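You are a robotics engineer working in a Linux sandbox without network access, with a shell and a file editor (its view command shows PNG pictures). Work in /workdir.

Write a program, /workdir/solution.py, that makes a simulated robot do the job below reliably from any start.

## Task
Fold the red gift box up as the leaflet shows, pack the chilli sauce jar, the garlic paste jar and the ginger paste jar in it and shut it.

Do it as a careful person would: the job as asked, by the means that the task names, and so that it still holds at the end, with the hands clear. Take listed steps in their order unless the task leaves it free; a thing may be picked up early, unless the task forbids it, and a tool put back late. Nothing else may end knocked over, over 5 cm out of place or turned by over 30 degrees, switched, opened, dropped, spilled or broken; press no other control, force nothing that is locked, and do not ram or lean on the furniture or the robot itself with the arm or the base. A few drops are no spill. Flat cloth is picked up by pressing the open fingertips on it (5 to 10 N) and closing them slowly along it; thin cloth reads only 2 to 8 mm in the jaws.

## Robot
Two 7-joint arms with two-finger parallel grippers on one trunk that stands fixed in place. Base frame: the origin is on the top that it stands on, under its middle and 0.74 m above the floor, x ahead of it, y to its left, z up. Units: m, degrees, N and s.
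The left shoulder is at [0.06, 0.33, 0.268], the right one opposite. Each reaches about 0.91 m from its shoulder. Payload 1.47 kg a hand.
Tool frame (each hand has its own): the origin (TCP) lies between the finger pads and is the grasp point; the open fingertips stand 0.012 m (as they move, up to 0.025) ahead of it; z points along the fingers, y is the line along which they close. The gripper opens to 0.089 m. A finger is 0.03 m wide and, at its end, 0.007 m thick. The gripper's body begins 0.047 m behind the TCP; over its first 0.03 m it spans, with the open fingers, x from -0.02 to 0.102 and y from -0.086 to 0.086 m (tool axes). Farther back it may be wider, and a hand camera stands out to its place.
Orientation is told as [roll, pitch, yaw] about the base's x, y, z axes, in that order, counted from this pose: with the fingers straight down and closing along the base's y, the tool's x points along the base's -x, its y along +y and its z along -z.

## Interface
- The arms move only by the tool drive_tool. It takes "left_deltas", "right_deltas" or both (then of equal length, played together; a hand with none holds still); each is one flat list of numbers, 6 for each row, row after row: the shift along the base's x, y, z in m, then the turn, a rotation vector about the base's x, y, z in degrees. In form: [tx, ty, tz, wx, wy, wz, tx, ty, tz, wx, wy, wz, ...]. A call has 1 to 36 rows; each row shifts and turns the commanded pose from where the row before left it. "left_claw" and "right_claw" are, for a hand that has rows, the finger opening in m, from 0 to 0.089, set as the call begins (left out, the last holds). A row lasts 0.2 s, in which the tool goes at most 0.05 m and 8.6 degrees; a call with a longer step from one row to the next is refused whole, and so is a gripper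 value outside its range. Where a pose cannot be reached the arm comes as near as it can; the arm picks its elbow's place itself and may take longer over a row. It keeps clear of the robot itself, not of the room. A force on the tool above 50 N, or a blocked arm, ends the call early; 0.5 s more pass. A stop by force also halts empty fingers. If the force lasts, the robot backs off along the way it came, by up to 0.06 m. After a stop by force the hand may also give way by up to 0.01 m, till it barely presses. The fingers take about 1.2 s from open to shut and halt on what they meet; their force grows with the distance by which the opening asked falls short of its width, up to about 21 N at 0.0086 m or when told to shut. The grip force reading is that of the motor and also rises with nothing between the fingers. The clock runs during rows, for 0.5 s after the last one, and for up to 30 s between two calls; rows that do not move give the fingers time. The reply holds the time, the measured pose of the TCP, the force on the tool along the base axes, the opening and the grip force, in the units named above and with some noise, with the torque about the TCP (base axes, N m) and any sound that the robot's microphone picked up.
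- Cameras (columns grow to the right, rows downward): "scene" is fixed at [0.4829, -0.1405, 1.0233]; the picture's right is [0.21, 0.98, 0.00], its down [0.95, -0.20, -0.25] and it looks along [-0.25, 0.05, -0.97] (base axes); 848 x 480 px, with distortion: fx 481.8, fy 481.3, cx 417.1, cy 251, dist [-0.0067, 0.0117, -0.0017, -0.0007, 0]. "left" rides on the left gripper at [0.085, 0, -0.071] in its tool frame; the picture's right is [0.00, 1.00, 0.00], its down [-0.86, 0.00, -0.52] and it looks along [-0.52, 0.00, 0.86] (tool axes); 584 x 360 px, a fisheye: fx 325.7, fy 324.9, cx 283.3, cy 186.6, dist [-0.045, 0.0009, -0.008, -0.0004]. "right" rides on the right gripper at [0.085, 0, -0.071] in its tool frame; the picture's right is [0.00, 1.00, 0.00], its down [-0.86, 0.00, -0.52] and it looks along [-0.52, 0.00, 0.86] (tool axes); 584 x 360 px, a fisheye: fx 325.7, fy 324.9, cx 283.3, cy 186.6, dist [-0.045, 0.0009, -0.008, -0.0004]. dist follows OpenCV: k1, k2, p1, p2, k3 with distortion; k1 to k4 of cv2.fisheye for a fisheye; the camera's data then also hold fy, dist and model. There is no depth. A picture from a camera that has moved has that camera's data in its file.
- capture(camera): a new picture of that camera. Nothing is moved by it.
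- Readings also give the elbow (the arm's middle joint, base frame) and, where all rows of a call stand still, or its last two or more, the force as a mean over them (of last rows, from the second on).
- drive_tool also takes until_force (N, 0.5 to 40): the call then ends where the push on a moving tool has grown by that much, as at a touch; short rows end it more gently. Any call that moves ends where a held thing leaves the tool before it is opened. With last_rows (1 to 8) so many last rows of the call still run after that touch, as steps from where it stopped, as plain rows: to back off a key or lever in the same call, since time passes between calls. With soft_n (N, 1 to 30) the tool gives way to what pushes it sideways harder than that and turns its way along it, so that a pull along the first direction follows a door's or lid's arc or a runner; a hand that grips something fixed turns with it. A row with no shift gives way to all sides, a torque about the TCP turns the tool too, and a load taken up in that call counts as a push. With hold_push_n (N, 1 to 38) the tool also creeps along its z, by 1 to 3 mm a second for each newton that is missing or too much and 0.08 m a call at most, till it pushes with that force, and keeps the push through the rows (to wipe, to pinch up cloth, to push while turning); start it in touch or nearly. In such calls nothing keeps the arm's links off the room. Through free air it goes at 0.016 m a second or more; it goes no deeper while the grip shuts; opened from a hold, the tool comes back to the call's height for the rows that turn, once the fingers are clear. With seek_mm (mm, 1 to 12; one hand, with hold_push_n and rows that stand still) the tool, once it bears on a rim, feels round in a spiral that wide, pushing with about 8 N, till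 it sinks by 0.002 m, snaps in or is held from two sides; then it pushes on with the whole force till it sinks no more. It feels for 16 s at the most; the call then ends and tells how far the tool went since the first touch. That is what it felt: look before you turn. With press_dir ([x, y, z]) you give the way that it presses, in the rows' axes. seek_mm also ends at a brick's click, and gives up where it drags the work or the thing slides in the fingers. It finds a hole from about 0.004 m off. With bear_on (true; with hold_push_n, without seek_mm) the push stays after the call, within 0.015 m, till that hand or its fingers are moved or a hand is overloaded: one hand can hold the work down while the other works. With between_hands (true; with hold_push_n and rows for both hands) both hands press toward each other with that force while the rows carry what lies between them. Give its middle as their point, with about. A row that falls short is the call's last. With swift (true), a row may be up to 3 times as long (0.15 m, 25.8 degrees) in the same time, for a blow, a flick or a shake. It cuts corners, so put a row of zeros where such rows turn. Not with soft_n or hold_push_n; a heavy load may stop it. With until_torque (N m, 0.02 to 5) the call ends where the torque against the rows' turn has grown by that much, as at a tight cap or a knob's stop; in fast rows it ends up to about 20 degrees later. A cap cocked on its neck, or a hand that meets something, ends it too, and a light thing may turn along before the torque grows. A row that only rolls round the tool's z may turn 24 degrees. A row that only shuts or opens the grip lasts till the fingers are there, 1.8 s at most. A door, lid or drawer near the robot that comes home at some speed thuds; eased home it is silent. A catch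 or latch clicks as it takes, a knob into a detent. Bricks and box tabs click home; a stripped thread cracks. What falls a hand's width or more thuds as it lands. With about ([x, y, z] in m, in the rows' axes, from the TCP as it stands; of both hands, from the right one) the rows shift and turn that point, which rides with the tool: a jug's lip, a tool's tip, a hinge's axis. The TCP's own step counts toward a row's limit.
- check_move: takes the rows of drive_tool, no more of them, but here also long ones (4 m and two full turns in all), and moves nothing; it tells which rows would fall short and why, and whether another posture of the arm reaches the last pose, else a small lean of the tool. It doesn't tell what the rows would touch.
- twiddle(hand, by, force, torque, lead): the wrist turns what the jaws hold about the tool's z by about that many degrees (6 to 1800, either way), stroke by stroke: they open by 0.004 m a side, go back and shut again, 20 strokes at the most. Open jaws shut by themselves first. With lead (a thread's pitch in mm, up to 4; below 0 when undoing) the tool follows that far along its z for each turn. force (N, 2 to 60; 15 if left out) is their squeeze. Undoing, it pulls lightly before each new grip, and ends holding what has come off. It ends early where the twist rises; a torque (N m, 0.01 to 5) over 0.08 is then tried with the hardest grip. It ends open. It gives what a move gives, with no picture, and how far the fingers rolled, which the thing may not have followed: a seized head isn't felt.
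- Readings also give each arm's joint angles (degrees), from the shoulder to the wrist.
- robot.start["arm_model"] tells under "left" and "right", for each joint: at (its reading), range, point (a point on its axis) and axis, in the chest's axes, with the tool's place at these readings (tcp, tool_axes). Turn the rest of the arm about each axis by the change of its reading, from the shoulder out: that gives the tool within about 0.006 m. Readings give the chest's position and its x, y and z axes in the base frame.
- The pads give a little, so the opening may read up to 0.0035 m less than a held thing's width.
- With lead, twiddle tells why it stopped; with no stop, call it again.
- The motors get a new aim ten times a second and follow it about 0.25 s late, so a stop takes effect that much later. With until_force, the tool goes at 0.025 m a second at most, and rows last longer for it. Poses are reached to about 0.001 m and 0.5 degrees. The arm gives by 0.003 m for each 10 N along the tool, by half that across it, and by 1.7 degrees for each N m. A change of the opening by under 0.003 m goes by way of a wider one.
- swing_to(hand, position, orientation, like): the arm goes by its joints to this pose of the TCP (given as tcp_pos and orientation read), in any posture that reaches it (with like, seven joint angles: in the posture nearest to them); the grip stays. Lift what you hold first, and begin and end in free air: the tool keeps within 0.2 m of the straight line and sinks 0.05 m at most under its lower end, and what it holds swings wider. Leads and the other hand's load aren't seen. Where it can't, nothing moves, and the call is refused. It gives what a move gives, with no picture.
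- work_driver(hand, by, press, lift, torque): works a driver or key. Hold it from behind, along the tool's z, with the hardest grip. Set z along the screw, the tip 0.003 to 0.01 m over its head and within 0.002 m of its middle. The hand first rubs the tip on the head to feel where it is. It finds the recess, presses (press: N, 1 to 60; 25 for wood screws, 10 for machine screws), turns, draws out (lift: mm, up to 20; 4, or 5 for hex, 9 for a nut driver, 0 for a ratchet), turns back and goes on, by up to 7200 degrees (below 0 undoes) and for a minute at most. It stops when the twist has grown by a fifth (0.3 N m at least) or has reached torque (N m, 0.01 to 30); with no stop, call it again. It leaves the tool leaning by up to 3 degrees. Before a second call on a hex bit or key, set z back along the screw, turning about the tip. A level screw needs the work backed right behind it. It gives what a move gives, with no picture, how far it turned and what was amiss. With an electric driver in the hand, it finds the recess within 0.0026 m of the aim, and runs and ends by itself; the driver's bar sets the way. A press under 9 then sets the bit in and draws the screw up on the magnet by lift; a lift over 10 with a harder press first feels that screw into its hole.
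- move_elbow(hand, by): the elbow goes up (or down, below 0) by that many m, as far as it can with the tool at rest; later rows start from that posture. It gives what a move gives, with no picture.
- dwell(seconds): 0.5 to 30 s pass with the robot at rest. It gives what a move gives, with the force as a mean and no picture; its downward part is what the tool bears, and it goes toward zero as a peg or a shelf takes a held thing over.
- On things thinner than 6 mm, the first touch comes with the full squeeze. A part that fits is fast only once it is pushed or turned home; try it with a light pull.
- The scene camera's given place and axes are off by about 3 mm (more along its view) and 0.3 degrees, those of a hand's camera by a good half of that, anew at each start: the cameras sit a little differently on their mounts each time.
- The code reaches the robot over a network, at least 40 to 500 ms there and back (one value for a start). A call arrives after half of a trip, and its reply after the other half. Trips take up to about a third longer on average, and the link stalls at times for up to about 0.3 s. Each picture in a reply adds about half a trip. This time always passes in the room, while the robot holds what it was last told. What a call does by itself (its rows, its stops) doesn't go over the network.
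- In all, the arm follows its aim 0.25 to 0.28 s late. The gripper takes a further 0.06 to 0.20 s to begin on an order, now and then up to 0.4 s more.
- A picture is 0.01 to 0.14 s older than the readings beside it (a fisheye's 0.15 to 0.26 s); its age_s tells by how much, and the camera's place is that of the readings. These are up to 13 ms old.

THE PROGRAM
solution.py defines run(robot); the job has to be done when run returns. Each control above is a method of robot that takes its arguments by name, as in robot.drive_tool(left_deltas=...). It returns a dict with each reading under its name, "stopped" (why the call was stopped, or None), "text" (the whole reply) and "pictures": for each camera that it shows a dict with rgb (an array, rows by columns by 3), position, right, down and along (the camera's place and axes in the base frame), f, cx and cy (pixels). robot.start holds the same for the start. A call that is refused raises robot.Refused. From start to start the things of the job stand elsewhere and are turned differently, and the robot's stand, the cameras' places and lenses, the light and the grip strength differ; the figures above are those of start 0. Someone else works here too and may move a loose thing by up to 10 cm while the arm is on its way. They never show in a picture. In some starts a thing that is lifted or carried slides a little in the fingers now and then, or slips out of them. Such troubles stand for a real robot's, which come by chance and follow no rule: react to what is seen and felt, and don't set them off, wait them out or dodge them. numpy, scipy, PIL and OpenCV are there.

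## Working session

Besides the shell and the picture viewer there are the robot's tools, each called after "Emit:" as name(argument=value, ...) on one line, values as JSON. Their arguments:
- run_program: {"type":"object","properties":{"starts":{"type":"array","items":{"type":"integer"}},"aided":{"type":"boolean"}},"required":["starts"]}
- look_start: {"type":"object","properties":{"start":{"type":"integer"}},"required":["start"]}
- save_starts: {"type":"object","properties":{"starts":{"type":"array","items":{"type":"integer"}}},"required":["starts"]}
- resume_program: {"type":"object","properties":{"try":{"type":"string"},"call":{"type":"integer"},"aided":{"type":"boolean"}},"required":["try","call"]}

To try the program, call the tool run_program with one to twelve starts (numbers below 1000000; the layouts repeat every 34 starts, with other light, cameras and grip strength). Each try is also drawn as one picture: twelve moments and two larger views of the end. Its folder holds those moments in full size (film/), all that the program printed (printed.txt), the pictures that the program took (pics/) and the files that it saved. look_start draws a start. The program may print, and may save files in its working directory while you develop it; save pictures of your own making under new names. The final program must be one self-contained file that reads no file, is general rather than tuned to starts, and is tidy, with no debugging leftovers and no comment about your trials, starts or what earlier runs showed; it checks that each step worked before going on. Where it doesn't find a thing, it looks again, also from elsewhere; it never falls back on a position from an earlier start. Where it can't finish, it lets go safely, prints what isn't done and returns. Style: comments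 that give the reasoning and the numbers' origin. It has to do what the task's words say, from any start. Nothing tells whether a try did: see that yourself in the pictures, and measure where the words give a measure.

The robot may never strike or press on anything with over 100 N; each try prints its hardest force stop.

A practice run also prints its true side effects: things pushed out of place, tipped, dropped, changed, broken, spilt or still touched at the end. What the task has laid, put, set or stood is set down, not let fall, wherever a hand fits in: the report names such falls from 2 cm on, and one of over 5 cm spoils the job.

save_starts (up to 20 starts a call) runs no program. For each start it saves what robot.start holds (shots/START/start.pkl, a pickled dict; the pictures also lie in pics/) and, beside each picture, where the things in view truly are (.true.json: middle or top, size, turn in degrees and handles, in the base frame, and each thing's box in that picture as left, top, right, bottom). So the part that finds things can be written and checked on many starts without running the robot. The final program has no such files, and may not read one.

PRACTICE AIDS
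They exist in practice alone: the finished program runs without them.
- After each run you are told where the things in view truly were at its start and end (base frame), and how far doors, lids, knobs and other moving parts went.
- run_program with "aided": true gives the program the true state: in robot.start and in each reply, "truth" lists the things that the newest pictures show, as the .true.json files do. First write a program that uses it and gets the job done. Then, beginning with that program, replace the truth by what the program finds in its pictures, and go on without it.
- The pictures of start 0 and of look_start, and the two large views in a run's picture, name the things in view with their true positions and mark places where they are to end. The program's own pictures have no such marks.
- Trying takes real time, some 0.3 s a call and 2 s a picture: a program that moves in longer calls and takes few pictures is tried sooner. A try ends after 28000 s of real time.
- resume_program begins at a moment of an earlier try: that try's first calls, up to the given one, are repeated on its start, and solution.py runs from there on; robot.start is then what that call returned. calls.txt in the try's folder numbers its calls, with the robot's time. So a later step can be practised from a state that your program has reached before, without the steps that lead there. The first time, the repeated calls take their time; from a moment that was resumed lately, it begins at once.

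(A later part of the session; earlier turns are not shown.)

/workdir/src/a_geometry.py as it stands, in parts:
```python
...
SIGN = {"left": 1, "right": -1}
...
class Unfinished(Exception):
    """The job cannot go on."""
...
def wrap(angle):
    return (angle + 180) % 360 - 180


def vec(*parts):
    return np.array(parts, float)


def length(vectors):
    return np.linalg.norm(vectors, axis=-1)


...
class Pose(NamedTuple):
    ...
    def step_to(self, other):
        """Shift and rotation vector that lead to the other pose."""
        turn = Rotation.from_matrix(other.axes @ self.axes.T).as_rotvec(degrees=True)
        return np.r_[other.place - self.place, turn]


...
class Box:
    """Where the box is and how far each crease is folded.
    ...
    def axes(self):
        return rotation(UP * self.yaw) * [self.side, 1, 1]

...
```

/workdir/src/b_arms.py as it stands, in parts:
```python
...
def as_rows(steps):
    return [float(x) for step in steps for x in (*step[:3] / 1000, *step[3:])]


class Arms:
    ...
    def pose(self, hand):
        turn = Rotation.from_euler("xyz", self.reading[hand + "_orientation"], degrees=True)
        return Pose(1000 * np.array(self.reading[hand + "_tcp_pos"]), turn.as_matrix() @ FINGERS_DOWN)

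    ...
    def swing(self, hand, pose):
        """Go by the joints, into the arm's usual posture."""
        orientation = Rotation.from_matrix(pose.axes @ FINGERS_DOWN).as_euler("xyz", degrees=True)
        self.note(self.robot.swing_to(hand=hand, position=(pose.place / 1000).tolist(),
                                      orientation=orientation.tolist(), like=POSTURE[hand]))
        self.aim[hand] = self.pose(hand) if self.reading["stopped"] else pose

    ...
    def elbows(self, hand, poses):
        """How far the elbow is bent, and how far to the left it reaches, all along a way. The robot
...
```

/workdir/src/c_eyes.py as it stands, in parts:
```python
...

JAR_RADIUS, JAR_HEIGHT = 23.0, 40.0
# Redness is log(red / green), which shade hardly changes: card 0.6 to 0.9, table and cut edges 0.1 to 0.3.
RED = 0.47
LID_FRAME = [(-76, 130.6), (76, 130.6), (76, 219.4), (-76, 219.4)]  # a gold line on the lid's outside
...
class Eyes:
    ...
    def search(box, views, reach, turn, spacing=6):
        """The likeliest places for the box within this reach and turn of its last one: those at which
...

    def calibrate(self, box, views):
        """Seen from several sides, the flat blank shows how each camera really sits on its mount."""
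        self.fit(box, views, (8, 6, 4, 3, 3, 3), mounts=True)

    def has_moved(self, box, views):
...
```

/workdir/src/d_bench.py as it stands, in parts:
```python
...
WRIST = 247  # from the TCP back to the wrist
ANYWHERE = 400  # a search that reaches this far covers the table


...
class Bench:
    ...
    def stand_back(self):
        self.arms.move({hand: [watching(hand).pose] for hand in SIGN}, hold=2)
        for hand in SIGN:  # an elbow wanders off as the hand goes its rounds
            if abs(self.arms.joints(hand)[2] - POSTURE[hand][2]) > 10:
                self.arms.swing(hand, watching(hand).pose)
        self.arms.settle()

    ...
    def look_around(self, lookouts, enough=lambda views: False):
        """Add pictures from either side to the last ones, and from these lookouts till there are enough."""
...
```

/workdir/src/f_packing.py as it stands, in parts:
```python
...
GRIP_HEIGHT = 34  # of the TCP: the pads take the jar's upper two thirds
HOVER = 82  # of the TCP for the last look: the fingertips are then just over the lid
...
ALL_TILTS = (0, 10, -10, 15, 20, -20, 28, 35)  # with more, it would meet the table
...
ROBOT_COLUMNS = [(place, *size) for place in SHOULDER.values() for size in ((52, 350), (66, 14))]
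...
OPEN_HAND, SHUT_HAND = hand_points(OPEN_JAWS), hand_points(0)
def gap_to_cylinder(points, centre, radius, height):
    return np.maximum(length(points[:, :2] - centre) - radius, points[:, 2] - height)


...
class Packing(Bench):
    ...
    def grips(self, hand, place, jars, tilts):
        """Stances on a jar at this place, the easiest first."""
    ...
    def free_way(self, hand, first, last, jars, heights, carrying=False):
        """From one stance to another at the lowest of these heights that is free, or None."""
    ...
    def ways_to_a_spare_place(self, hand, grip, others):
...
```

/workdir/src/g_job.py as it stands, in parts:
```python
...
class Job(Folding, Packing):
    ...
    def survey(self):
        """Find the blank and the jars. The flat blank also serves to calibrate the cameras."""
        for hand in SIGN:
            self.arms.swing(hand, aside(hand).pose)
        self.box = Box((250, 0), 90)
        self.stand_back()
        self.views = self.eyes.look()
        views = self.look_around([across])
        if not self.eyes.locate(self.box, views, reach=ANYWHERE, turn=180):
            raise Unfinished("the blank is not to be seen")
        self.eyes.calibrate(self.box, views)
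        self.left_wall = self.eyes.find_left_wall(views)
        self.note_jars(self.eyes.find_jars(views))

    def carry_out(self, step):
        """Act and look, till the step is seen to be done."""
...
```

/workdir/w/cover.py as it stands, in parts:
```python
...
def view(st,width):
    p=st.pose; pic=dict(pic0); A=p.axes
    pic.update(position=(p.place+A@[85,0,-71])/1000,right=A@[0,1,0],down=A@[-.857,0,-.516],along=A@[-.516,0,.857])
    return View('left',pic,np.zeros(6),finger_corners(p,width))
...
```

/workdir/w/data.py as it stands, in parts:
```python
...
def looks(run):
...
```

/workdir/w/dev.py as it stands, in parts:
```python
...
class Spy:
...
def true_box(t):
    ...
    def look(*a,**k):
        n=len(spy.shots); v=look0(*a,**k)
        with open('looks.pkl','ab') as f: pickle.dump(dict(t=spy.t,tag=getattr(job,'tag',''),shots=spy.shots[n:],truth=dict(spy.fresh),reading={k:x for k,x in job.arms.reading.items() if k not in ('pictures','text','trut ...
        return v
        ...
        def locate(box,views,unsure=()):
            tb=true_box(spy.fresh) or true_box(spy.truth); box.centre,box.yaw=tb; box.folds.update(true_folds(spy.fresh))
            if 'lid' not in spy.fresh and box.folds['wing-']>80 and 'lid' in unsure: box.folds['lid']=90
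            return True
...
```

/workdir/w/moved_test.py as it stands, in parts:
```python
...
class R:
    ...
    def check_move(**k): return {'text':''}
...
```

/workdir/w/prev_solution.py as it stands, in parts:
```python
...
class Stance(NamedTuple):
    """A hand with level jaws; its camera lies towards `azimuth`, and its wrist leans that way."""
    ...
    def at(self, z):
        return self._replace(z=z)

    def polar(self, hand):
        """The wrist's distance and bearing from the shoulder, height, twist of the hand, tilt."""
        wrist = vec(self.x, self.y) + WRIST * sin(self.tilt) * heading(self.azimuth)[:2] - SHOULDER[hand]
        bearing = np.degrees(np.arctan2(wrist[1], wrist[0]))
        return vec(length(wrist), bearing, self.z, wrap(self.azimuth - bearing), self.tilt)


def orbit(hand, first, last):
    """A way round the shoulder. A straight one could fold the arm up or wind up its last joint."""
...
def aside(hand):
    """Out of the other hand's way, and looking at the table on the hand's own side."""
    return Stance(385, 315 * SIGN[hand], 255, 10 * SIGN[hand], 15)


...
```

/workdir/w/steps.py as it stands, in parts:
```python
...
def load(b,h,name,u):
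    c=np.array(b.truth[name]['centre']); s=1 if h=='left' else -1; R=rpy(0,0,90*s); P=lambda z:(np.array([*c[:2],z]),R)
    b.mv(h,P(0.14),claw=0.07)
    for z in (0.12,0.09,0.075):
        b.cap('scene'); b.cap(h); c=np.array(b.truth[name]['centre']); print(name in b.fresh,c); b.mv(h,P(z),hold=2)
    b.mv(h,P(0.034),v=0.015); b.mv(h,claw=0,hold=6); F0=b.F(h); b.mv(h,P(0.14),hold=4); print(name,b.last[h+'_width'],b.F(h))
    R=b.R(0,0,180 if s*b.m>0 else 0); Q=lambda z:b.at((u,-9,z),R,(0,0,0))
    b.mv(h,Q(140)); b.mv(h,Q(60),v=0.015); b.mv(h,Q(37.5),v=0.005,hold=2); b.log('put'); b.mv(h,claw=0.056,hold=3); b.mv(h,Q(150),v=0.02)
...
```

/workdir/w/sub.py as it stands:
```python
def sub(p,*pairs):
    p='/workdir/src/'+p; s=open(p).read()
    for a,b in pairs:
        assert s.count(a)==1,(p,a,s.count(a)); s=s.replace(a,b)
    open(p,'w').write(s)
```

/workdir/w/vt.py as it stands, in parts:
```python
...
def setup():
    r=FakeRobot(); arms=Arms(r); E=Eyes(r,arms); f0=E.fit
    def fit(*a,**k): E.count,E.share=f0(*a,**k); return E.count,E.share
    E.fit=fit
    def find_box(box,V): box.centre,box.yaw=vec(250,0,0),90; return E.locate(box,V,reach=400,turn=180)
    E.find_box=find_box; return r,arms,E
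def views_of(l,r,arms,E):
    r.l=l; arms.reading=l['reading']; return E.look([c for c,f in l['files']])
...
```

View /workdir/w/v.png

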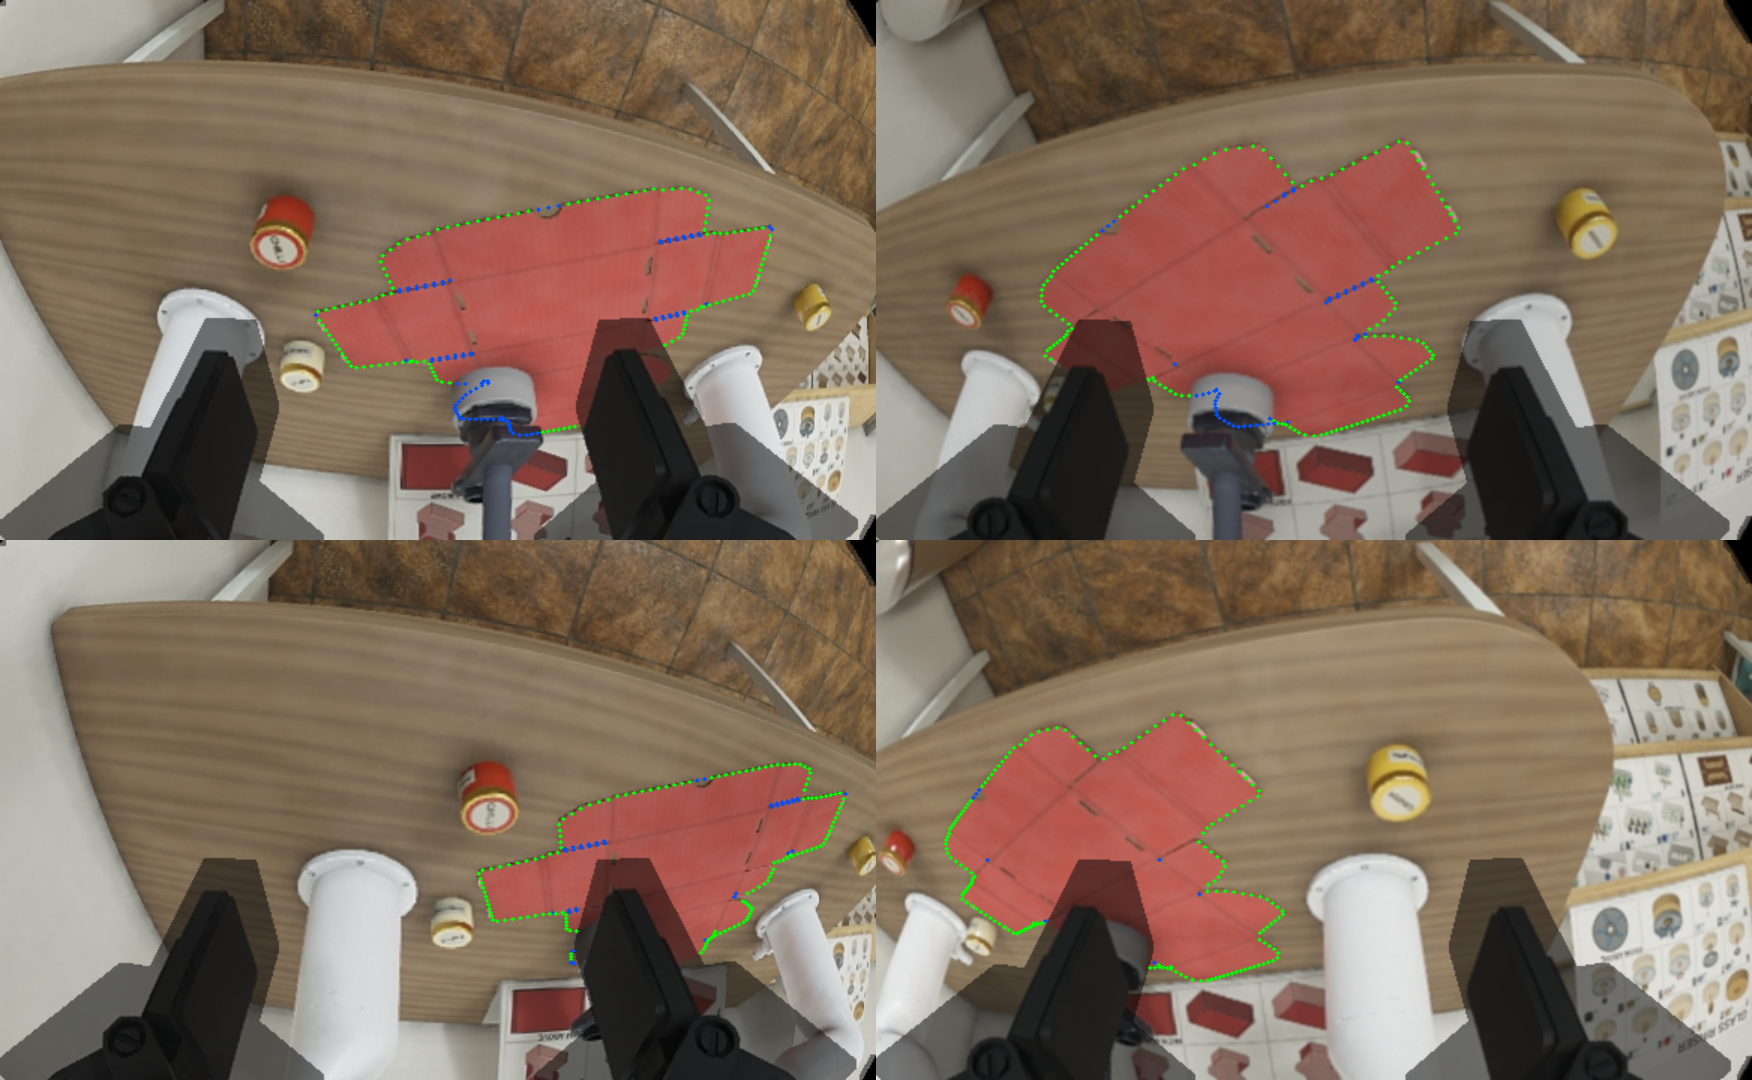

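```bash
cd /workdir; cat w/sub.py; cat w/dev.py; cat > w/ed.py <<'EOF'
from sub import sub
sub('c_eyes.py',('''    def calibrate(self, box, views):
        """Seen from several sides, the flat blank shows how each camera really sits on its mount."""
        self.fit(box, views, (8, 6, 4, 3, 3, 3), mounts=True)
''','''    def find_blank(self, views):
        """The flat blank, or None. Seen from several sides, it shows how each camera really sits
        on its mount; only with that do the edges fit in all pictures at once."""
        def share_found(box):
            for mount in self.mounts.values():
                mount[:] = 0
            self.fit(box, views, (14, 14, 9))
            self.fit(box, views, (8, 6, 4, 3, 3, 3), mounts=True)
            return self.fit(box, [view for view in views if view.camera in SIGN], (3,))[1]

        best = max(self.search(Box((250, 0), 90), views, ANYWHERE, 180), key=share_found)
        return best if share_found(best) > 0.55 else None
'''),('''JAR_RADIUS, JAR_HEIGHT = 23.0, 40.0
''','''JAR_RADIUS, JAR_HEIGHT = 23.0, 40.0
ANYWHERE = 400  # a search that reaches this far covers the table
'''))
sub('d_bench.py',('''ANYWHERE = 400  # a search that reaches this far covers the table
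''',''))
sub('g_job.py',('''        self.box = Box((250, 0), 90)
        self.stand_back()
        self.views = self.eyes.look()
        views = self.look_around([across])
        if not self.eyes.locate(self.box, views, reach=ANYWHERE, turn=180):
            raise Unfinished("the blank is not to be seen")
        self.eyes.calibrate(self.box, views)
''','''        self.stand_back()
        for lookouts in ([across], [across, outward]):
            self.views = self.eyes.look()
            views = self.look_around(lookouts)
            self.box = self.eyes.find_blank(views)
            if self.box:
                break
        else:
            raise Unfinished("the blank is not to be seen")
'''))
EOF
cd w && python3 ed.py; cd ..; cat > w/vb.py <<'EOF'
import sys,os; os.environ['OMP_NUM_THREADS']='1'; os.environ['OPENBLAS_NUM_THREADS']='1'; sys.path.insert(0,'/workdir/w')
from vt import *
from multiprocessing import Pool
def one(run):
    try:
        r,arms,E=setup(); L=looks(run); S=[l for l in L if l['tag']=='survey']; T={}
        if not S: return run+' no survey'
        V=sum((views_of(l,r,arms,E) for l in S),[]); [T.update(l['truth']) for l in S]; c,yaw=true_box(T)
        log=[]; f0=E.fit
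        def fit(b,v,re,**k):
            o=f0(b,v,re,**k)
            if re==(3,): log.append(f"{o[1]:.2f}{'*' if length(b.centre-c)<5 and abs(wrap(b.yaw-yaw))<2 else ''}")
            return o
        E.fit=fit; t=time.process_time(); b=E.find_blank(V)
        return f"{run} {(b.centre-c).round(1)[:2] if b else None} {wrap(b.yaw-yaw) if b else 0:.2f} {log} {time.process_time()-t:.0f}s"
    except Exception as e: return f'{run} {e!r}'
runs=[os.path.basename(d) for p in sys.argv[1:] for d in sorted(glob.glob(f'runs/{p}*')) if os.path.exists(d+'/looks.pkl')]
with Pool(os.cpu_count()) as p:
    for s in p.imap(one,runs): print(s,flush=True)
EOF
nproc; time python3 w/vb.py 077 065 063
```

```text
def sub(p,*pairs):
    p='/workdir/src/'+p; s=open(p).read()
    for a,b in pairs:
        assert s.count(a)==1,(p,a,s.count(a)); s=s.replace(a,b)
    open(p,'w').write(s)

# ======================= development harness (never part of the final file) =======================
import pickle, base64, json, zlib, copy, time as _time
TN={'front wall':'front','back wall':'back','lid':'lid','tuck flap':'flap'}
for _s,_e in (('left','-'),('right','+')):
    for _a,_b in (('front ear','front ear'),('back ear','back ear'),('lid wing','wing'),('outer wall','outer'),('wall top','ridge'),('inner wall','inner')): TN[_s+' '+_a]=_b+_e
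class Spy:
    def __init__(s,r): s.r=r; s.start=r.start; s.Refused=r.Refused; s.truth={}; s.fresh={}; s.shots=[]; s.t=0; s.n=0; s.fmax=0; s.ymax=0
    def __getattr__(s,k):
        def f(**kw):
            o=getattr(s.r,k)(**kw); s.n+=1
            if 'time_s' in o: s.t=o['time_s']
            if 'left_elbow' in o: s.last=o; P,X,_=s.job.arms.skeleton('left',np.array(o['left_joint angles'])); s.ymax=max(s.ymax,(P[3,1]+130*abs(X[3,1])+58*length(X[3,[0,2]]))/1000)
            if k=='capture':
                t={x['name'].replace('red gift box ',''):x for x in o.get('truth') or []}; s.truth.update(t); s.fresh.update(t)
                s.shots.append((kw['camera'],int(o['pictures'][kw['camera']]['rgb'].sum())))
            elif k!='check_move':
                s.fresh={}
                import sys; fr=sys._getframe(1); names=[]
                while fr and len(names)<3:
                    if fr.f_code.co_name not in ('move','go','note','<lambda>','carry_out','run','move_both'): names.append(fr.f_code.co_name)
                    fr=fr.f_back
                with open('trace.txt','a') as tf: tf.write(f"{s.n} {s.t:.0f} {'<'.join(names[:2])} "+' '.join(h[0].upper()+('*' if h+'_deltas' in kw else ' ')+','.join(f'{x*1000:.0f}' for x in o[h+'_tcp_pos'])+' F'+','.join(f'{x:.0f}' for x in o.get(h+'_mean force',o[h+'_wrist_force']))+f" w{o[h+'_width']*1000:.1f}" for h in SIGN)+f" ey{o['left_elbow'][1]*1000:.0f},{o['right_elbow'][1]*1000:.0f} {(o['stopped'] or '')[:60]} |{o['left_joint angles']}{o['right_joint angles']}\n")
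                if o.get('stopped') and 'until_force' not in kw and 'held thing' not in o['stopped']: print('  STOP',s.t,o['stopped'][:90])
                for l in o['text'].split('\n'):
                    if l.startswith('heard'): log('  **',l,s.t)
            return o
        return f
def log(*a,**k):
    with open('log.txt','a') as f: print(*a,file=f)
def true_box(t):
    if 'red gift box' not in t: return None
    loc={'left outer wall':(-98.3,0),'right outer wall':(98.3,0),'front wall':(0,-56.5),'back wall':(0,56.5)}
    A=[(0,0)]; W=[t['red gift box']['centre'][:2]]
    for k in loc:
        if k in t: A.append(loc[k]); W.append(t[k]['pivot'][:2])
    A=np.array(A,float)@[1,1j]; W=np.array(W)@[1000,1000j]
    a=np.angle(((W-W.mean())*np.conj(A-A.mean())).sum()+8000*np.exp(1j*np.radians(t['red gift box']['yaw'])))
    c=(W-A*np.exp(1j*a)).mean(); return vec(c.real,c.imag,0),float(np.degrees(a))
def true_folds(t): return {TN[k]:x['now'] for k,x in t.items() if k in TN and 'now' in x}
def short(f): return ' '.join(f"{''.join(w[0] for w in k.rstrip('+-').split())+k[-1]*(k[-1] in '+-') if k!='flap' else 'tf'}={v:.0f}" for k,v in sorted(f.items()) if abs(v)>1.5)
def install(job,spy):
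    E=job.eyes; look0=E.look; recs=[]
    def look(*a,**k):
        n=len(spy.shots); v=look0(*a,**k)
        with open('looks.pkl','ab') as f: pickle.dump(dict(t=spy.t,tag=getattr(job,'tag',''),shots=spy.shots[n:],truth=dict(spy.fresh),reading={k:x for k,x in job.arms.reading.items() if k not in ('pictures','text','truth')},folds=dict(job.box.folds) if job.box else None,box=(job.box.centre,job.box.yaw) if job.box else None),f)
        return v
    E.look=look; fit0=E.fit
    def fit(*a,**k): E.last=fit0(*a,**k); return E.last
    E.fit=fit
    if USE_TRUTH:
        def locate(box,views,unsure=()):
            tb=true_box(spy.fresh) or true_box(spy.truth); box.centre,box.yaw=tb; box.folds.update(true_folds(spy.fresh))
            if 'lid' not in spy.fresh and box.folds['wing-']>80 and 'lid' in unsure: box.folds['lid']=90
            return True
        E.locate=locate; E.calibrate=lambda *a:None
        E.has_moved=lambda box,views:bool(true_box(spy.fresh)) and length(true_box(spy.fresh)[0]-box.centre)>8
        def find_jars(views,near=None):
            J=[vec(*x['centre'][:2])*1000 for k,x in spy.truth.items() if k.endswith('jar')]
            return J if near is None else sorted(J,key=lambda j:length(j-near))[:1]
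        E.find_jars=find_jars
def report(job,spy,tag):
    b=job.box; tb=true_box(spy.fresh); tf=true_folds(spy.fresh)
    err='' if not tb else ' err %.1f %.1f %.2f'%(*(b.centre-tb[0])[:2],b.yaw-tb[1])
    est={k:b.folds[k] for k in b.folds if not tf or (k in tf and abs(tf[k]-b.folds[k])>4)}
    (print if 'FAIL' in tag or spy.ymax>job.left_wall/1000-0.01 else log)(f"[{spy.t:.0f}s] {tag}: box {b.centre[0]:.0f},{b.centre[1]:.0f},{b.yaw:.0f}{'' if USE_TRUTH else err} {short(tf)}{' | est '+short(est) if est and not USE_TRUTH else ''} ey{spy.ymax:.2f}",flush=True); spy.ymax=0
def mark(job,spy,name):
    job.arms.note(spy.dwell(seconds=0.5))
    st={k:v for k,v in job.__dict__.items() if k not in ('arms','eyes','views','box','failed_grips')}
    ey={k:v for k,v in job.eyes.__dict__.items() if k not in ('robot','arms') and not callable(v)}
    blob=base64.b64encode(zlib.compress(pickle.dumps((st,job.box.__dict__,ey,{h:tuple(p) for h,p in job.arms.aim.items()},spy.truth,spy.start['arm_model'])))).decode()
    with open('marks.txt','a') as f: f.write(json.dumps([name,spy.t,blob])+'\n')
def run(robot):
    spy=Spy(robot); first=0
    if RESUME:
        st,bx,ey,aim,spy.truth,spy.start['arm_model']=pickle.loads(zlib.decompress(base64.b64decode(RESUME[2])))
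    job=spy.job=Job(spy); install(job,spy); steps=job.steps()
    if RESUME:
        job.__dict__.update(st); job.box=Box((0,0),0); job.box.__dict__.update(bx); job.eyes.__dict__.update(ey); job.arms.aim={h:Pose(*p) for h,p in aim.items()}; first=int(RESUME[0])
    else:
        job.tag='survey'; job.survey(); report(job,spy,'survey'); log('jars',np.round(job.jars).astype(int).tolist(),'wall',job.left_wall)
    if "HOOK" in globals():
        try: HOOK(job,spy)
        except SystemExit: return
    try:
        for i in range(first,min(LAST+1,len(steps))):
            job.tag=str(i); mark(job,spy,str(i)); job.carry_out(steps[i]); report(job,spy,f'{i} {steps[i].what}')
            if steps[i].with_jars: log('  jars',np.round(job.jars).astype(int).tolist(),np.round(job.packed).astype(int).tolist())
    except (Unfinished,Trouble,robot.Refused) as e:
        report(job,spy,f'FAILED at {i}: {e}'); job.get_clear()
    print('ended',job.tag,'calls',spy.n,'cpu',round(_time.process_time()))
2
077_start112 [-0.3  0.9] -0.21 ['0.85*', '0.85*', '0.85*', '0.16', '0.10', '0.85*'] 2s
077_start113 [0.5 0.4] 0.15 ['0.83*', '0.83*', '0.83*', '0.14', '0.07', '0.83*'] 2s
077_start114 [0.1 0.3] 0.04 ['0.82*', '0.82*', '0.82*', '0.09', '0.12', '0.82*'] 2s
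077_start115 [-0.   0.8] 0.11 ['0.79*', '0.79*', '0.79*', '0.18', '0.15', '0.79*'] 2s
077_start117 [ 1.  -0.8] -0.28 ['0.72*', '0.20', '0.29', '0.72*', '0.15', '0.72*'] 2s
077_start118 [1.2 0.7] 0.01 ['0.81*', '0.81*', '0.81*', '0.07', '0.14', '0.81*'] 2s
077_start119 [-0.   0.9] -0.03 ['0.83*', '0.83*', '0.83*', '0.12', '0.10', '0.83*'] 2s
077_start120 [ 0.5 -0.4] 0.09 ['0.81*', '0.81*', '0.81*', '0.13', '0.09', '0.81*'] 2s
077_start122 [ 0.1 -0.4] 0.24 ['0.78*', '0.78*', '0.78*', '0.11', '0.09', '0.78*'] 2s
077_start123 [0.  0.6] -0.11 ['0.84*', '0.84*', '0.84*', '0.18', '0.12', '0.84*'] 2s
077_start124 [0.1 1.2] 0.18 ['0.85*', '0.85*', '0.85*', '0.17', '0.14', '0.85*'] 2s
077_start155 [ 1.1 -0.5] -0.26 ['0.80*', '0.80*', '0.80*', '0.13', '0.13', '0.80*'] 2s
065_start35 [0.6 0.1] 0.01 ['0.71*', '0.71*', '0.71*', '0.10', '0.11', '0.71*'] 2s
065_start40 [0.7 0.2] 0.06 ['0.84*', '0.84*', '0.84*', '0.12', '0.15', '0.84*'] 2s
065_start41 [-0.5 -1.1] 0.01 ['0.85*', '0.85*', '0.85*', '0.10', '0.14', '0.85*'] 2s
065_start65 [ 0.4 -0.5] 0.06 ['0.79*', '0.79*', '0.79*', '0.18', '0.12', '0.79*'] 2s
065_start66 [ 1. -1.] 0.18 ['0.79*', '0.79*', '0.79*', '0.11', '0.14', '0.79*'] 2s
065_start67 [ 0.8 -0.5] -0.09 ['0.84*', '0.84*', '0.84*', '0.12', '0.07', '0.84*'] 2s
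065_start83 [ 0.4 -0.1] -0.17 ['0.72*', '0.24', '0.20', '0.72*', '0.15', '0.72*'] 2s
065_start85 [-0.3 -0.1] -0.14 ['0.84*', '0.84*', '0.84*', '0.11', '0.08', '0.84*'] 2s
065_start89 [-0.4  0.2] -0.05 ['0.86*', '0.86*', '0.86*', '0.19', '0.12', '0.86*'] 2s
065_start92 [0.6 0.9] -0.30 ['0.78*', '0.78*', '0.78*', '0.12', '0.06', '0.78*'] 2s
065_start96 [ 0.2 -0. ] 0.07 ['0.84*', '0.84*', '0.84*', '0.15', '0.12', '0.84*'] 2s
063_start49 [-0.1  0.2] -0.18 ['0.73*', '0.73*', '0.21', '0.20', '0.13', '0.73*'] 2s
063_start50 [0.3 0.2] 0.05 ['0.81*', '0.81*', '0.81*', '0.11', '0.14', '0.81*'] 2s
063_start51 [0.7 0.4] -0.06 ['0.84*', '0.84*', '0.84*', '0.13', '0.10', '0.84*'] 2s
063_start52 [1.5 0. ] 0.06 ['0.80*', '0.80*', '0.80*', '0.14', '0.11', '0.80*'] 2s
063_start54 [ 0.5 -0.3] 0.15 ['0.78*', '0.78*', '0.78*', '0.17', '0.11', '0.78*'] 2s
063_start55 [ 0.5 -0. ] -0.08 ['0.84*', '0.84*', '0.84*', '0.18', '0.10', '0.84*'] 2s
063_start57 [0.6 0.5] 0.08 ['0.73*', '0.73*', '0.73*', '0.14', '0.17', '0.73*'] 2s
063_start58 [0.1 0.3] -0.35 ['0.78*', '0.78*', '0.78*', '0.11', '0.17', '0.78*'] 2s
063_start59 [0.1 0.2] 0.02 ['0.84*', '0.84*', '0.84*', '0.12', '0.11', '0.84*'] 2s
063_start60 [ 0.4 -0.8] -0.20 ['0.78*', '0.78*', '0.78*', '0.17', '0.15', '0.78*'] 2s
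063_start62 [0.1 0.4] 0.01 ['0.85*', '0.85*', '0.85*', '0.15', '0.15', '0.85*'] 2s
063_start63 [0.3 0.4] -0.14 ['0.79*', '0.79*', '0.79*', '0.14', '0.17', '0.79*'] 2s
real	0m48.153s
user	1m30.151s
sys	0m0.942s
```

```bash
cd /workdir; sed -i 's/return best if share_found(best) > 0.55 else None/return best if share_found(best) > 0.5 else None/' src/c_eyes.py; cat w/x_jar.py; cat build.py; cat runs/077_start155/printed.txt; cat runs/077_start155/log.txt; cat runs/077_start155/marks.txt | cut -c1-20; head -30 runs/077_start155/calls.txt | cut -c1-150
```

```text
def run(robot):
    spy=Spy(robot); job=spy.job=Job(spy); arms=job.arms
    def show(tag):
        o=arms.reading; print(tag,arms.pose('left').place.round(),o['left_joint angles'],np.round(1000*np.array(o['left_elbow'])),[l[50:130] for l in o['text'].splitlines() if 'reach' in l])
    show('start'); print(arms.reading['left_orientation']); P0=arms.pose('left')
    def chk(hand,poses):
        steps=[a.step_to(b) for a,b in zip([arms.pose(hand)]+poses,poses)]
        return robot.check_move(**{hand+'_deltas':as_rows(steps)})['text'].replace('hand would fall short','')[:120]
    def down(): 
        P=arms.pose('left'); return [Pose(vec(-5,228,z),P0.axes) for z in between(P.place[2],34,10)]
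    print(chk('left',down()))
    for by in (0.03,0.03,0.03):
        arms.note(robot.move_elbow(hand='left',by=by)); show('elbow'); print(arms.reading['text'].splitlines()[-1][:150]); print(chk('left',down()))
    D=down(); arms.note(robot.drive_tool(left_deltas=as_rows([a.step_to(b) for a,b in zip([arms.pose('left')]+D,D)]),until_force=6)); show('down')
    arms.aim['left']=arms.pose('left')
    arms.go('left',Stance(30,200,140,285,28).pose,*[s.pose for s in orbit('left',Stance(30,200,140,285,28),aside('left'))]); show('aside')
    job.box=Box((191,81),96); job.left_wall=729; job.note_jars([vec(-5,228),vec(272,345),vec(269,-345)]); jar=job.jars[0]; others=job.jars[1:]
    for idle in (Stance(540,340,300,10,15),Stance(480,480,300,20,15)):
        arms.go('left',idle.pose); show('idle'); hand='right'
        for g in job.grips(hand,jar,others,ALL_TILTS):
            w=job.free_way(hand,aside(hand),g.at(HOVER),job.jars,(130,200,275))
            if w: print(g.azimuth,g.tilt,chk(hand,[s.pose for s in w]+[g.at(z).pose for z in between(HOVER,GRIP_HEIGHT,3)])[8:75])
#!/usr/bin/env python3
# build.py final | build.py [truth] [last=N] [from=RUN:STEP] [hook=file]
import sys,glob,json,os,py_compile
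src=''.join(open(f).read() for f in sorted(glob.glob('/workdir/src/*.py'))); a=dict((x.split('=')+[1])[:2] for x in sys.argv[1:])
if 'final' not in a:
    R=None
    if 'from' in a:
        r,k=a['from'].split(':'); d=sorted(glob.glob(f'/workdir/runs/{r}*'))[0]
        R=[m for m in map(json.loads,open(d+'/marks.txt')) if m[0]==k][-1]
        c=min((c for c in (l.split() for l in open(d+'/calls.txt')) if c[3]=='dwell'),key=lambda c:abs(float(c[1])-R[1])); print('try',d[9:],'call',c[0])
    src+=open('/workdir/w/dev.py').read()+(open(a['hook']).read() if 'hook' in a else '')+f"\nUSE_TRUTH={'truth' in a}; LAST={a.get('last',99)}; RESUME={R!r}\n"
open('/workdir/solution.py','w').write(src); py_compile.compile('/workdir/solution.py',doraise=True)
  STOP 426.8 stopped in row 3 (left hand): the force on the tool passed its limit at 50 N (the readings
crease the front wall: stopped in row 3 (left hand): the force on the tool passed its limit at 50 N (the readings are from after the stop); the commanded pose is now the measured one
pack the jars: no way was found to pack a jar
pack the jars: no way was found to pack a jar
pack the jars: no way was found to pack a jar
pack the jars: no way was found to pack a jar
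pack the jars: no way was found to pack a jar
pack the jars: no way was found to pack a jar
pack the jars: no way was found to pack a jar
pack the jars: no way was found to pack a jar
[1389s] FAILED at 10: it did not work in several tries: box 259,1,89  | est b=82 be+=90 be-=90 f=88 fe+=93 fe-=95 i+=99 i-=99 o+=90 o-=90 r+=81 r-=81 ey0.48
ended 10 calls 747 cpu 67
[43s] survey: box 192,80,96  | est  ey0.48
jars [[64, -206], [-5, 229], [188, 427]] wall 729
[140s] 0 clear the table: box 192,80,96 err 1.0 -0.4 -0.26  ey0.46
  jars [[271, -345], [269, 344], [-5, 231]] []
[185s] 1 lay the blank straight: box 259,-1,87 err 0.7 -0.6 0.01  ey0.45
[251s] 2 raise the front wall: box 260,-2,87 err 0.9 -0.5 0.06 f=54 ey0.45
[382s] 3 raise the back wall: box 288,39,91 err 0.9 -0.8 -0.01 be+=-13 f=26 ey0.45
[386s] 4 crease the back wall: box 288,39,91  | est b=87 be+=-14 be-=-14 f=27 ey0.44
[442s] 5 crease the front wall: box 261,38,81 err 1.2 -0.6 0.26 be+=-13 f=83 ey0.45
[532s] 6 fold the ears in: box 266,-30,65 err 0.3 -0.5 -0.22 be+=89 f=78 fe+=91 ey0.46
[632s] 7 fold the ears in: box 265,31,115 err 0.7 -0.6 -0.05 be-=89 f=78 fe+=90 fe-=91 ey0.44
  ** heard: click, click 693.9
[712s] 8 roll a side wall in: box 248,-21,78 err 1.0 -0.4 -0.27 be+=90 be-=89 f=88 fe+=90 fe-=91 i+=99 o+=90 r+=80 ey0.46
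  ** heard: click, click 770.7
[787s] 9 roll a side wall in: box 255,0,90 err 1.0 -0.8 -0.00 f=88 fe-=90 i+=99 i-=99 o+=90 o-=90 r+=80 r-=81 | est fe-=95 ey0.45
["0", 47.4, "eJzNWHt
["1", 144.9, "eJzNWH
["2", 189.0, "eJzNWH
["3", 256.3, "eJzNWH
["4", 386.2, "eJzNWH
["5", 387.7, "eJzNWH
["6", 445.4, "eJzNWH
["7", 535.8, "eJzNWH
["8", 635.8, "eJzNWH
["9", 716.1, "eJzNWH
["10", 790.9, "eJzNW
1 3.7 s swing_to
2 7.6 s swing_to
3 10.2 s drive_tool
4 10.7 s capture
5 11.4 s capture
6 12.1 s capture
7 15.3 s drive_tool
8 15.7 s capture
9 16.4 s capture
10 17.0 s capture
11 22.8 s drive_tool
12 23.2 s capture
13 28.7 s drive_tool
14 34.2 s drive_tool
15 34.7 s capture
16 40.0 s drive_tool
17 42.6 s drive_tool
18 47.4 s dwell
19 49.7 s swing_to
20 52.0 s swing_to
21 52.5 s check_move
22 52.9 s check_move
23 58.1 s drive_tool
24 58.6 s capture
25 61.8 s drive_tool
26 64.8 s drive_tool
27 67.5 s drive_tool
28 69.0 s drive_tool
29 71.1 s drive_tool
30 73.5 s drive_tool
```

```bash
cd /workdir; ls runs/077_start155/film | head -20; cat w/film.py; ls shots/19 shots/19/pics; python3 - <<'EOF'
import json,glob
for s in (19,1):
  for f in sorted(glob.glob(f'/workdir/shots/{s}/pics/*scene.true.json')):
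    d=json.load(open(f)); d=d if isinstance(d,list) else d.get('things',d)
    for t in d:
        if 'jar' in t['name'] or 'leaf' in t['name'] or t['name']=='red gift box' or 'gift' not in t['name']: print(s,t)
EOF
```

```text
00_0s.png
01_97s.png
02_207s.png
03_443s.png
04_572s.png
05_732s.png
06_852s.png
07_960s.png
08_1082s.png
09_1151s.png
10_1279s.png
11_1389s.png
import sys,cv2,numpy as np,glob,pickle
# film.py run t0 t1 [cam] [max] : pictures of the looks between two times
run=sorted(glob.glob(f'/workdir/runs/{sys.argv[1]}*'))[0]; t0,t1=float(sys.argv[2]),float(sys.argv[3]); cam=sys.argv[4] if len(sys.argv)>4 else ''
T={int(l.split()[0]):float(l.split()[1]) for l in open(run+'/calls.txt') if l[0].isdigit() or l.strip()[0].isdigit()}
fs=sorted(glob.glob(run+'/pics/*.png')); calls=[float(l.split()[1]) for l in open(run+'/calls.txt') if ' capture' in l]
fs=fs[-len(calls):] if len(fs)>=len(calls) else fs; calls=calls[-len(fs):]
sel=[(f,t) for f,t in zip(fs,calls) if t0<=t<=t1 and cam.strip('-') in f.split('/')[-1]][:int(sys.argv[5]) if len(sys.argv)>5 else 6]
ims=[]
for f,t in sel:
    im=cv2.resize(cv2.imread(f),(584,345)); cv2.putText(im,f.split('/')[-1][:-4]+f' {t:.0f}',(4,18),0,0.6,(0,255,0),2); ims.append(im)
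n=min(3,len(ims))
while len(ims)%n: ims.append(ims[0]*0)
cv2.imwrite('/workdir/w/v.png',np.vstack([np.hstack(ims[i:i+n]) for i in range(0,len(ims),n)]))
shots/19:
pics
start.pkl

shots/19/pics:
000_left.json
000_left.png
000_left.true.json
000_right.json
000_right.png
000_right.true.json
000_scene.json
000_scene.png
000_scene.true.json
19 {'name': 'red gift box', 'centre': [0.191, 0.081, 0.002], 'size': [0.196, 0.113, 0.003], 'yaw': 96.0, 'tilt': 0, 'foot_top_z': [0.0, 0.003], 'box': [407, 250, 544, 363]}
19 {'name': 'chilli sauce jar', 'centre': [-0.005, 0.228, 0.021], 'size': [0.046, 0.046, 0.04], 'yaw': 168.0, 'tilt': 2, 'foot_top_z': [0.0, 0.042], 'box': [427, 177, 455, 210]}
19 {'name': 'garlic paste jar', 'centre': [0.187, 0.428, 0.02], 'size': [0.046, 0.046, 0.04], 'yaw': 148.0, 'tilt': 0, 'foot_top_z': [0.0, 0.04], 'box': [584, 169, 614, 188]}
19 {'name': 'ginger paste jar', 'centre': [0.064, -0.205, 0.02], 'size': [0.046, 0.046, 0.04], 'yaw': -26.0, 'tilt': 0, 'foot_top_z': [0.0, 0.04], 'box': [247, 341, 287, 386]}
1 {'name': 'red gift box', 'centre': [0.081, -0.163, 0.002], 'size': [0.196, 0.113, 0.003], 'yaw': -83.0, 'tilt': 0, 'foot_top_z': [0.0, 0.003], 'box': [397, 282, 500, 372]}
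1 {'name': 'chilli sauce jar', 'centre': [0.363, -0.459, 0.02], 'size': [0.046, 0.046, 0.04], 'yaw': -120.0, 'tilt': 0, 'foot_top_z': [0.0, 0.04], 'box': [425, 177, 445, 201]}
1 {'name': 'garlic paste jar', 'centre': [0.022, -0.48, 0.02], 'size': [0.046, 0.046, 0.04], 'yaw': 33.0, 'tilt': 0, 'foot_top_z': [0.0, 0.04], 'box': [548, 234, 573, 261]}
1 {'name': 'ginger paste jar', 'centre': [0.184, 0.2, 0.02], 'size': [0.046, 0.046, 0.04], 'yaw': 104.0, 'tilt': 0, 'foot_top_z': [0.0, 0.04]}
1 {'name': 'gift box leaflet', 'centre': [0.525, -0.042, 0.133], 'size': [0.42, 0.193, 0.265], 'yaw': -85.0, 'tilt': 0, 'foot_top_z': [0.0, 0.265], 'box': [172, 100, 354, 332]}
```

```bash
cd /workdir; cat > w/h_map.py <<'EOF'

def HOOK(job,spy):
    arms=job.arms; robot=spy.r
    for h in SIGN: arms.swing(h,aside(h).pose)
    jar=[j for j in job.jars if j[0]<0][0]; others=[j for j in job.jars if j is not jar]
    def chk(hand,poses):
        steps=[a.step_to(b) for a,b in zip([arms.aim[hand]]+poses,poses)]
        try: t=robot.check_move(**{hand+'_deltas':as_rows(steps)})['text']
        except robot.Refused as e: return 'refused'
        return t
    def code(t,n):
        if 'fall short' not in t: return 'OK'
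        m=re.search(r'rows? (\d+)',t); why='B' if 'body' in t else 'A' if 'other arm' in t else 'L' if 'limit' in t else '?'
        return f"{why}{int(m[1])-n if m else ''}"
    seen=set()
    for hand in SIGN:
        for tilt in (0,10,15,20,28,35,-10,-20):
            row=[]
            for az in range(0,360,15):
                g=Stance(*jar,GRIP_HEIGHT,az,tilt); radius,_,_,twist,_=g.polar(hand)
                if not 175<radius<640 or abs(twist)>165: continue
                pts=g.pose.place+OPEN_HAND@g.pose.axes.T
                col=min(gap_to_cylinder(pts,c,r,h).min() for c,r,h in ROBOT_COLUMNS)
                if col<3: continue
                foot=(pts[:,0]+pts[:,2]/3).min()
                if foot<-135: continue
                res=[]
                for z in (130,275):
                    way=[aside(hand).at(max(z,255))]; way+=orbit(hand,way[0],g.at(z))+[g.at(HOVER),g]
                    P=[s.pose for s in way]; t=chk(hand,P); res.append(code(t,len(P)))
                    k=re.sub(r'[\d.-]+','#',t)
                    if k not in seen and len(seen)<6: seen.add(k); print('TEXT',t[:420])
                el=list(arms.elbows(hand,P))
                row.append(f"{az}:r{radius:.0f},f{foot:.0f},j{max(e[0] for e in el):.0f} {'/'.join(res)}")
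            print(hand,tilt,' | '.join(row))
    raise SystemExit
EOF
./build.py from=077_start155:0 hook=w/h_map.py
```

```text
try runs/077_start155 call 18
```

Emit:
resume_program(try="runs/077_start155", call=18, aided=true)

```text
start 155: the program ran to its end; ended at 119 s after 144 calls; force stops 0; side effects: none; picture: runs/078_start155/film.png
truly, at the start (base frame, m): red gift box middle [0.191, 0.081, 0.002], turned 96.0 degrees; chilli sauce jar middle [-0.005, 0.228, 0.021], turned 168.0 degrees; red gift box inside top [0.187, 0.08, 0.003], turned 96.0 degrees; garlic paste jar middle [0.187, 0.428, 0.02], turned 148.0 degrees; ginger paste jar middle [0.064, -0.205, 0.02], turned -26.0 degrees; red gift box front wall middle [0.279, 0.089, 0.002], turned to -0.0 degrees (shut 90.0, open 0.0); red gift box left front ear middle [0.29, -0.03, 0.002], turned to 0.0 degrees (shut 90.0, open 0.0); red gift box right front ear middle [0.266, 0.209, 0.002], turned to -0.0 degrees (shut 90.0, open 0.0); red gift box left outer wall middle [0.204, -0.05, 0.002], turned to 0.0 degrees (shut 90.0, open 0.0); red gift box left wall top middle [0.207, -0.085, 0.002], turned to -0.0 degrees (shut 90.0, open 0.0); red gift box right outer wall middle [0.178, 0.211, 0.002], turned to 0.0 degrees (shut 90.0, open 0.0); red gift box left inner wall middle [0.211, -0.121, 0.002], turned to -0.0 degrees (shut 90.0, open 0.0); red gift box right inner wall middle [0.171, 0.282, 0.002], turned to -0.0 degrees (shut 90.0, open 0.0); red gift box right wall top middle [0.174, 0.247, 0.002], turned to -0.0 degrees (shut 90.0, open 0.0); red gift box back wall middle [0.102, 0.072, 0.002], turned to -0.0 degrees (shut 90.0, open 0.0); red gift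 box left back ear middle [0.116, -0.048, 0.002], turned to 0.0 degrees (shut 90.0, open 0.0)
truly, at the end (base frame, m): red gift box middle [0.191, 0.081, 0.002], turned 96.0 degrees; chilli sauce jar middle [-0.005, 0.228, 0.021], turned 168.0 degrees; red gift box inside top [0.187, 0.08, 0.003], turned 96.0 degrees; garlic paste jar middle [0.187, 0.428, 0.02], turned 148.0 degrees; ginger paste jar middle [0.064, -0.205, 0.02], turned -26.0 degrees; red gift box right front ear middle [0.266, 0.209, 0.002], turned to -0.0 degrees (shut 90.0, open 0.0); red gift box right inner wall middle [0.171, 0.282, 0.002], turned to -0.0 degrees (shut 90.0, open 0.0); red gift box right wall top middle [0.174, 0.247, 0.002], turned to -0.0 degrees (shut 90.0, open 0.0); red gift box right outer wall middle [0.178, 0.211, 0.002], turned to 0.0 degrees (shut 90.0, open 0.0); red gift box front wall middle [0.279, 0.089, 0.002], turned to -0.0 degrees (shut 90.0, open 0.0); red gift box left inner wall middle [0.211, -0.121, 0.002], turned to -0.0 degrees (shut 90.0, open 0.0); red gift box left wall top middle [0.207, -0.085, 0.002], turned to -0.0 degrees (shut 90.0, open 0.0); red gift box left front ear middle [0.29, -0.03, 0.002], turned to 0.0 degrees (shut 90.0, open 0.0); red gift box right back ear middle [0.092, 0.191, 0.002], turned to 0.0 degrees (shut 90.0, open 0.0); red gift box left outer wall middle [0.204, -0.05, 0.002], turned to 0.0 degrees (shut 90.0, open 0.0)
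truly, parts that move: red gift box front wall turns from 90 (shut) to 0 (open) degrees: -0 at the start, -0 to -0 on the way, -0 at the end; red gift box left front ear turns from 90 (shut) to 0 (open) degrees: 0 at the start, 0 to 0 on the way, 0 at the end; red gift box right front ear turns from 90 (shut) to 0 (open) degrees: -0 at the start, -0 to -0 on the way, -0 at the end; red gift box left outer wall turns from 90 (shut) to 0 (open) degrees: 0 at the start, 0 to 0 on the way, 0 at the end; red gift box left wall top turns from 90 (shut) to 0 (open) degrees: -0 at the start, -0 to -0 on the way, -0 at the end; red gift box right outer wall turns from 90 (shut) to 0 (open) degrees: 0 at the start, 0 to 0 on the way, 0 at the end; red gift box left inner wall turns from 90 (shut) to 0 (open) degrees: -0 at the start, -0 to -0 on the way, -0 at the end; red gift box right inner wall turns from 90 (shut) to 0 (open) degrees: -0 at the start, -0 to -0 on the way, -0 at the end
XT left hand would fall short: row 7, 8, 9 (row 7: the arm would meet the robot's body; short by 0.01 m and 2.0 degrees; no clear posture reaches the last pose from here; it does with the tool turned by [14.0, -24.0, -10.0] degrees about the base axes)
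TEXT left hand would fall short: row 8, 9 (row 8: the arm would meet the robot's body; short by 0.123 m and 0.0 degrees; no clear posture reaches the last pose from here; it does with the tool turned by [14.0, -24.0, -10.0] degrees about the base axes)
left 20 180:r180,f-112,j182 B-2/B-1 | 195:r191,f-112,j180 B-1/B-1 | 210:r199,f-104,j178 B-1/B-1 | 225:r204,f-88,j176 OK/OK | 240:r205,f-67,j176 OK/OK | 255:r202,f-68,j176 OK/OK | 270:r197,f-64,j177 OK/OK | 285:r188,f-59,j179 OK/OK | 300:r176,f-52,j181 B-2/B-1
left 28 180:r207,f-125,j177 B-2/B-1 | 195:r220,f-125,j174 B-1/B-1 | 210:r230,f-115,j172 B-1/B-1 | 225:r235,f-96,j171 OK/OK | 240:r236,f-71,j170 OK/OK | 255:r233,f-71,j170 OK/OK | 270:r227,f-65,j171 OK/OK | 285:r216,f-57,j173 OK/OK | 300:r202,f-51,j176 B-2/B-1
left 35 180:r230,f-134,j172 B-2/B-1 | 210:r255,f-128,j167 B-1/B-1 | 225:r260,f-106,j166 OK/OK | 300:r224,f-51,j171 B-2/B-1
left -10 
left -20 0:r180,f-55,j178 B-2/B-1 | 15:r191,f-63,j175 B-1/B-1 | 105:r188,f-59,j183 OK/B-1 | 120:r176,f-52,j186 B-2/B-1
right 0 210:r562,f-78,j128 A-3/A-3 | 225:r562,f-64,j128 A-3/A-3 | 240:r562,f-60,j128 A-3/A-3 | 255:r562,f-63,j128 A-3/A-3
right 10 180:r569,f-99,j128 A-3/A-3 | 195:r558,f-100,j128 A-3/A-3 | 210:r547,f-92,j128 A-3/A-3 | 225:r537,f-77,j128 A-3/A-2 | 240:r529,f-64,j128 A-3/A-2 | 255:r523,f-66,j128 A-3/A-3
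right 15 195:r557,f-106,j128 A-3/A-3 | 210:r540,f-98,j128 A-3/A-3 | 225:r525,f-83,j128 A-3/A-2 | 240:r513,f-65,j128 A-3/A-2 | 255:r504,f-67,j128 A-2/A-2
right 20 180:r578,f-112,j128 A-3/A-3 | 195:r556,f-112,j128 A-3/A-3 | 210:r535,f-104,j128 A-3/A-3 | 225:r514,f-88,j128 A-3/A-2 | 240:r497,f-67,j128 A-2/A-2 | 255:r485,f-68,j128 A-2/A-2 | 300:r486,f-52,j128 A-3/A-2
right 28 180:r587,f-125,j128 A-3/A-3 | 195:r557,f-125,j128 A-3/A-3 | 210:r527,f-115,j128 A-3/A-3 | 225:r499,f-96,j128 A-3/A-2 | 240:r474,f-71,j128 A-2/A-2 | 255:r457,f-71,j128 A-2/A-2 | 300:r458,f-51,j130 A-3/A-2
right 35 180:r596,f-134,j128 A-3/A-3 | 210:r523,f-128,j128 A-3/A-3 | 225:r487,f-106,j128 A-3/A-3 | 300:r436,f-51,j133 A-2/A-2
right -10 0:r569,f-40,j128 A-3/A-3 | 15:r558,f-41,j128 A-3/A-3 | 105:r520,f-61,j128 A-3/A-3
right -20 0:r578,f-55,j128 A-3/A-3 | 15:r556,f-63,j128 A-3/A-3 | 105:r479,f-59,j128 A-2/A-3 | 120:r486,f-52,j128 A-2/A-2
```

```bash
cd /workdir; cat > w/h_map.py <<'EOF'

def HOOK(job,spy):
    arms=job.arms; robot=spy.r
    for h in SIGN: arms.swing(h,aside(h).pose)
    def chk(hand,way):
        poses=[s.pose for s in way]; steps=[a.step_to(b) for a,b in zip([arms.aim[hand]]+poses,poses)]
        el=list(arms.elbows(hand,poses)); e=f"j{max(x[0] for x in el):.0f},y{max(x[1] for x in el):.0f}"
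        try: t=robot.check_move(**{hand+'_deltas':as_rows(steps)})['text']
        except robot.Refused as x: return e+' refused '+str(x)[:50]
        if 'fall short' not in t: return e+' OK'
        m=re.search(r'rows? (\d+)',t); s=way[int(m[1])-1]
        return f"{e} {'B' if 'body' in t else 'A' if 'other arm' in t else t[30:90]} {m[1]}/{len(way)} at {np.round(s).astype(int).tolist()} r{s.polar(hand)[0]:.0f}"
    job.jars=[vec(271,-345),vec(269,344),vec(-5,231)]; jar=job.jars[2]; others=job.jars[:2]; hand='left'
    for g in job.grips(hand,jar,others,ALL_TILTS):
        w=job.free_way(hand,aside(hand),g.at(HOVER),job.jars,(130,200,275))
        print(g.azimuth,g.tilt,'to',w and (w[1].z,chk(hand,w+[g])))
        if not w: continue
        for k,on in enumerate(job.ways_to_a_spare_place(hand,g,others)):
            if k<3: print('    on',on and (on[1].z,np.round(on[-1]).tolist(),chk(hand,w+[g]+on+[on[-1].at(135)])))
    raise SystemExit
EOF
./build.py from=077_start155:0 hook=w/h_map.py
```

```text
try runs/077_start155 call 18
```

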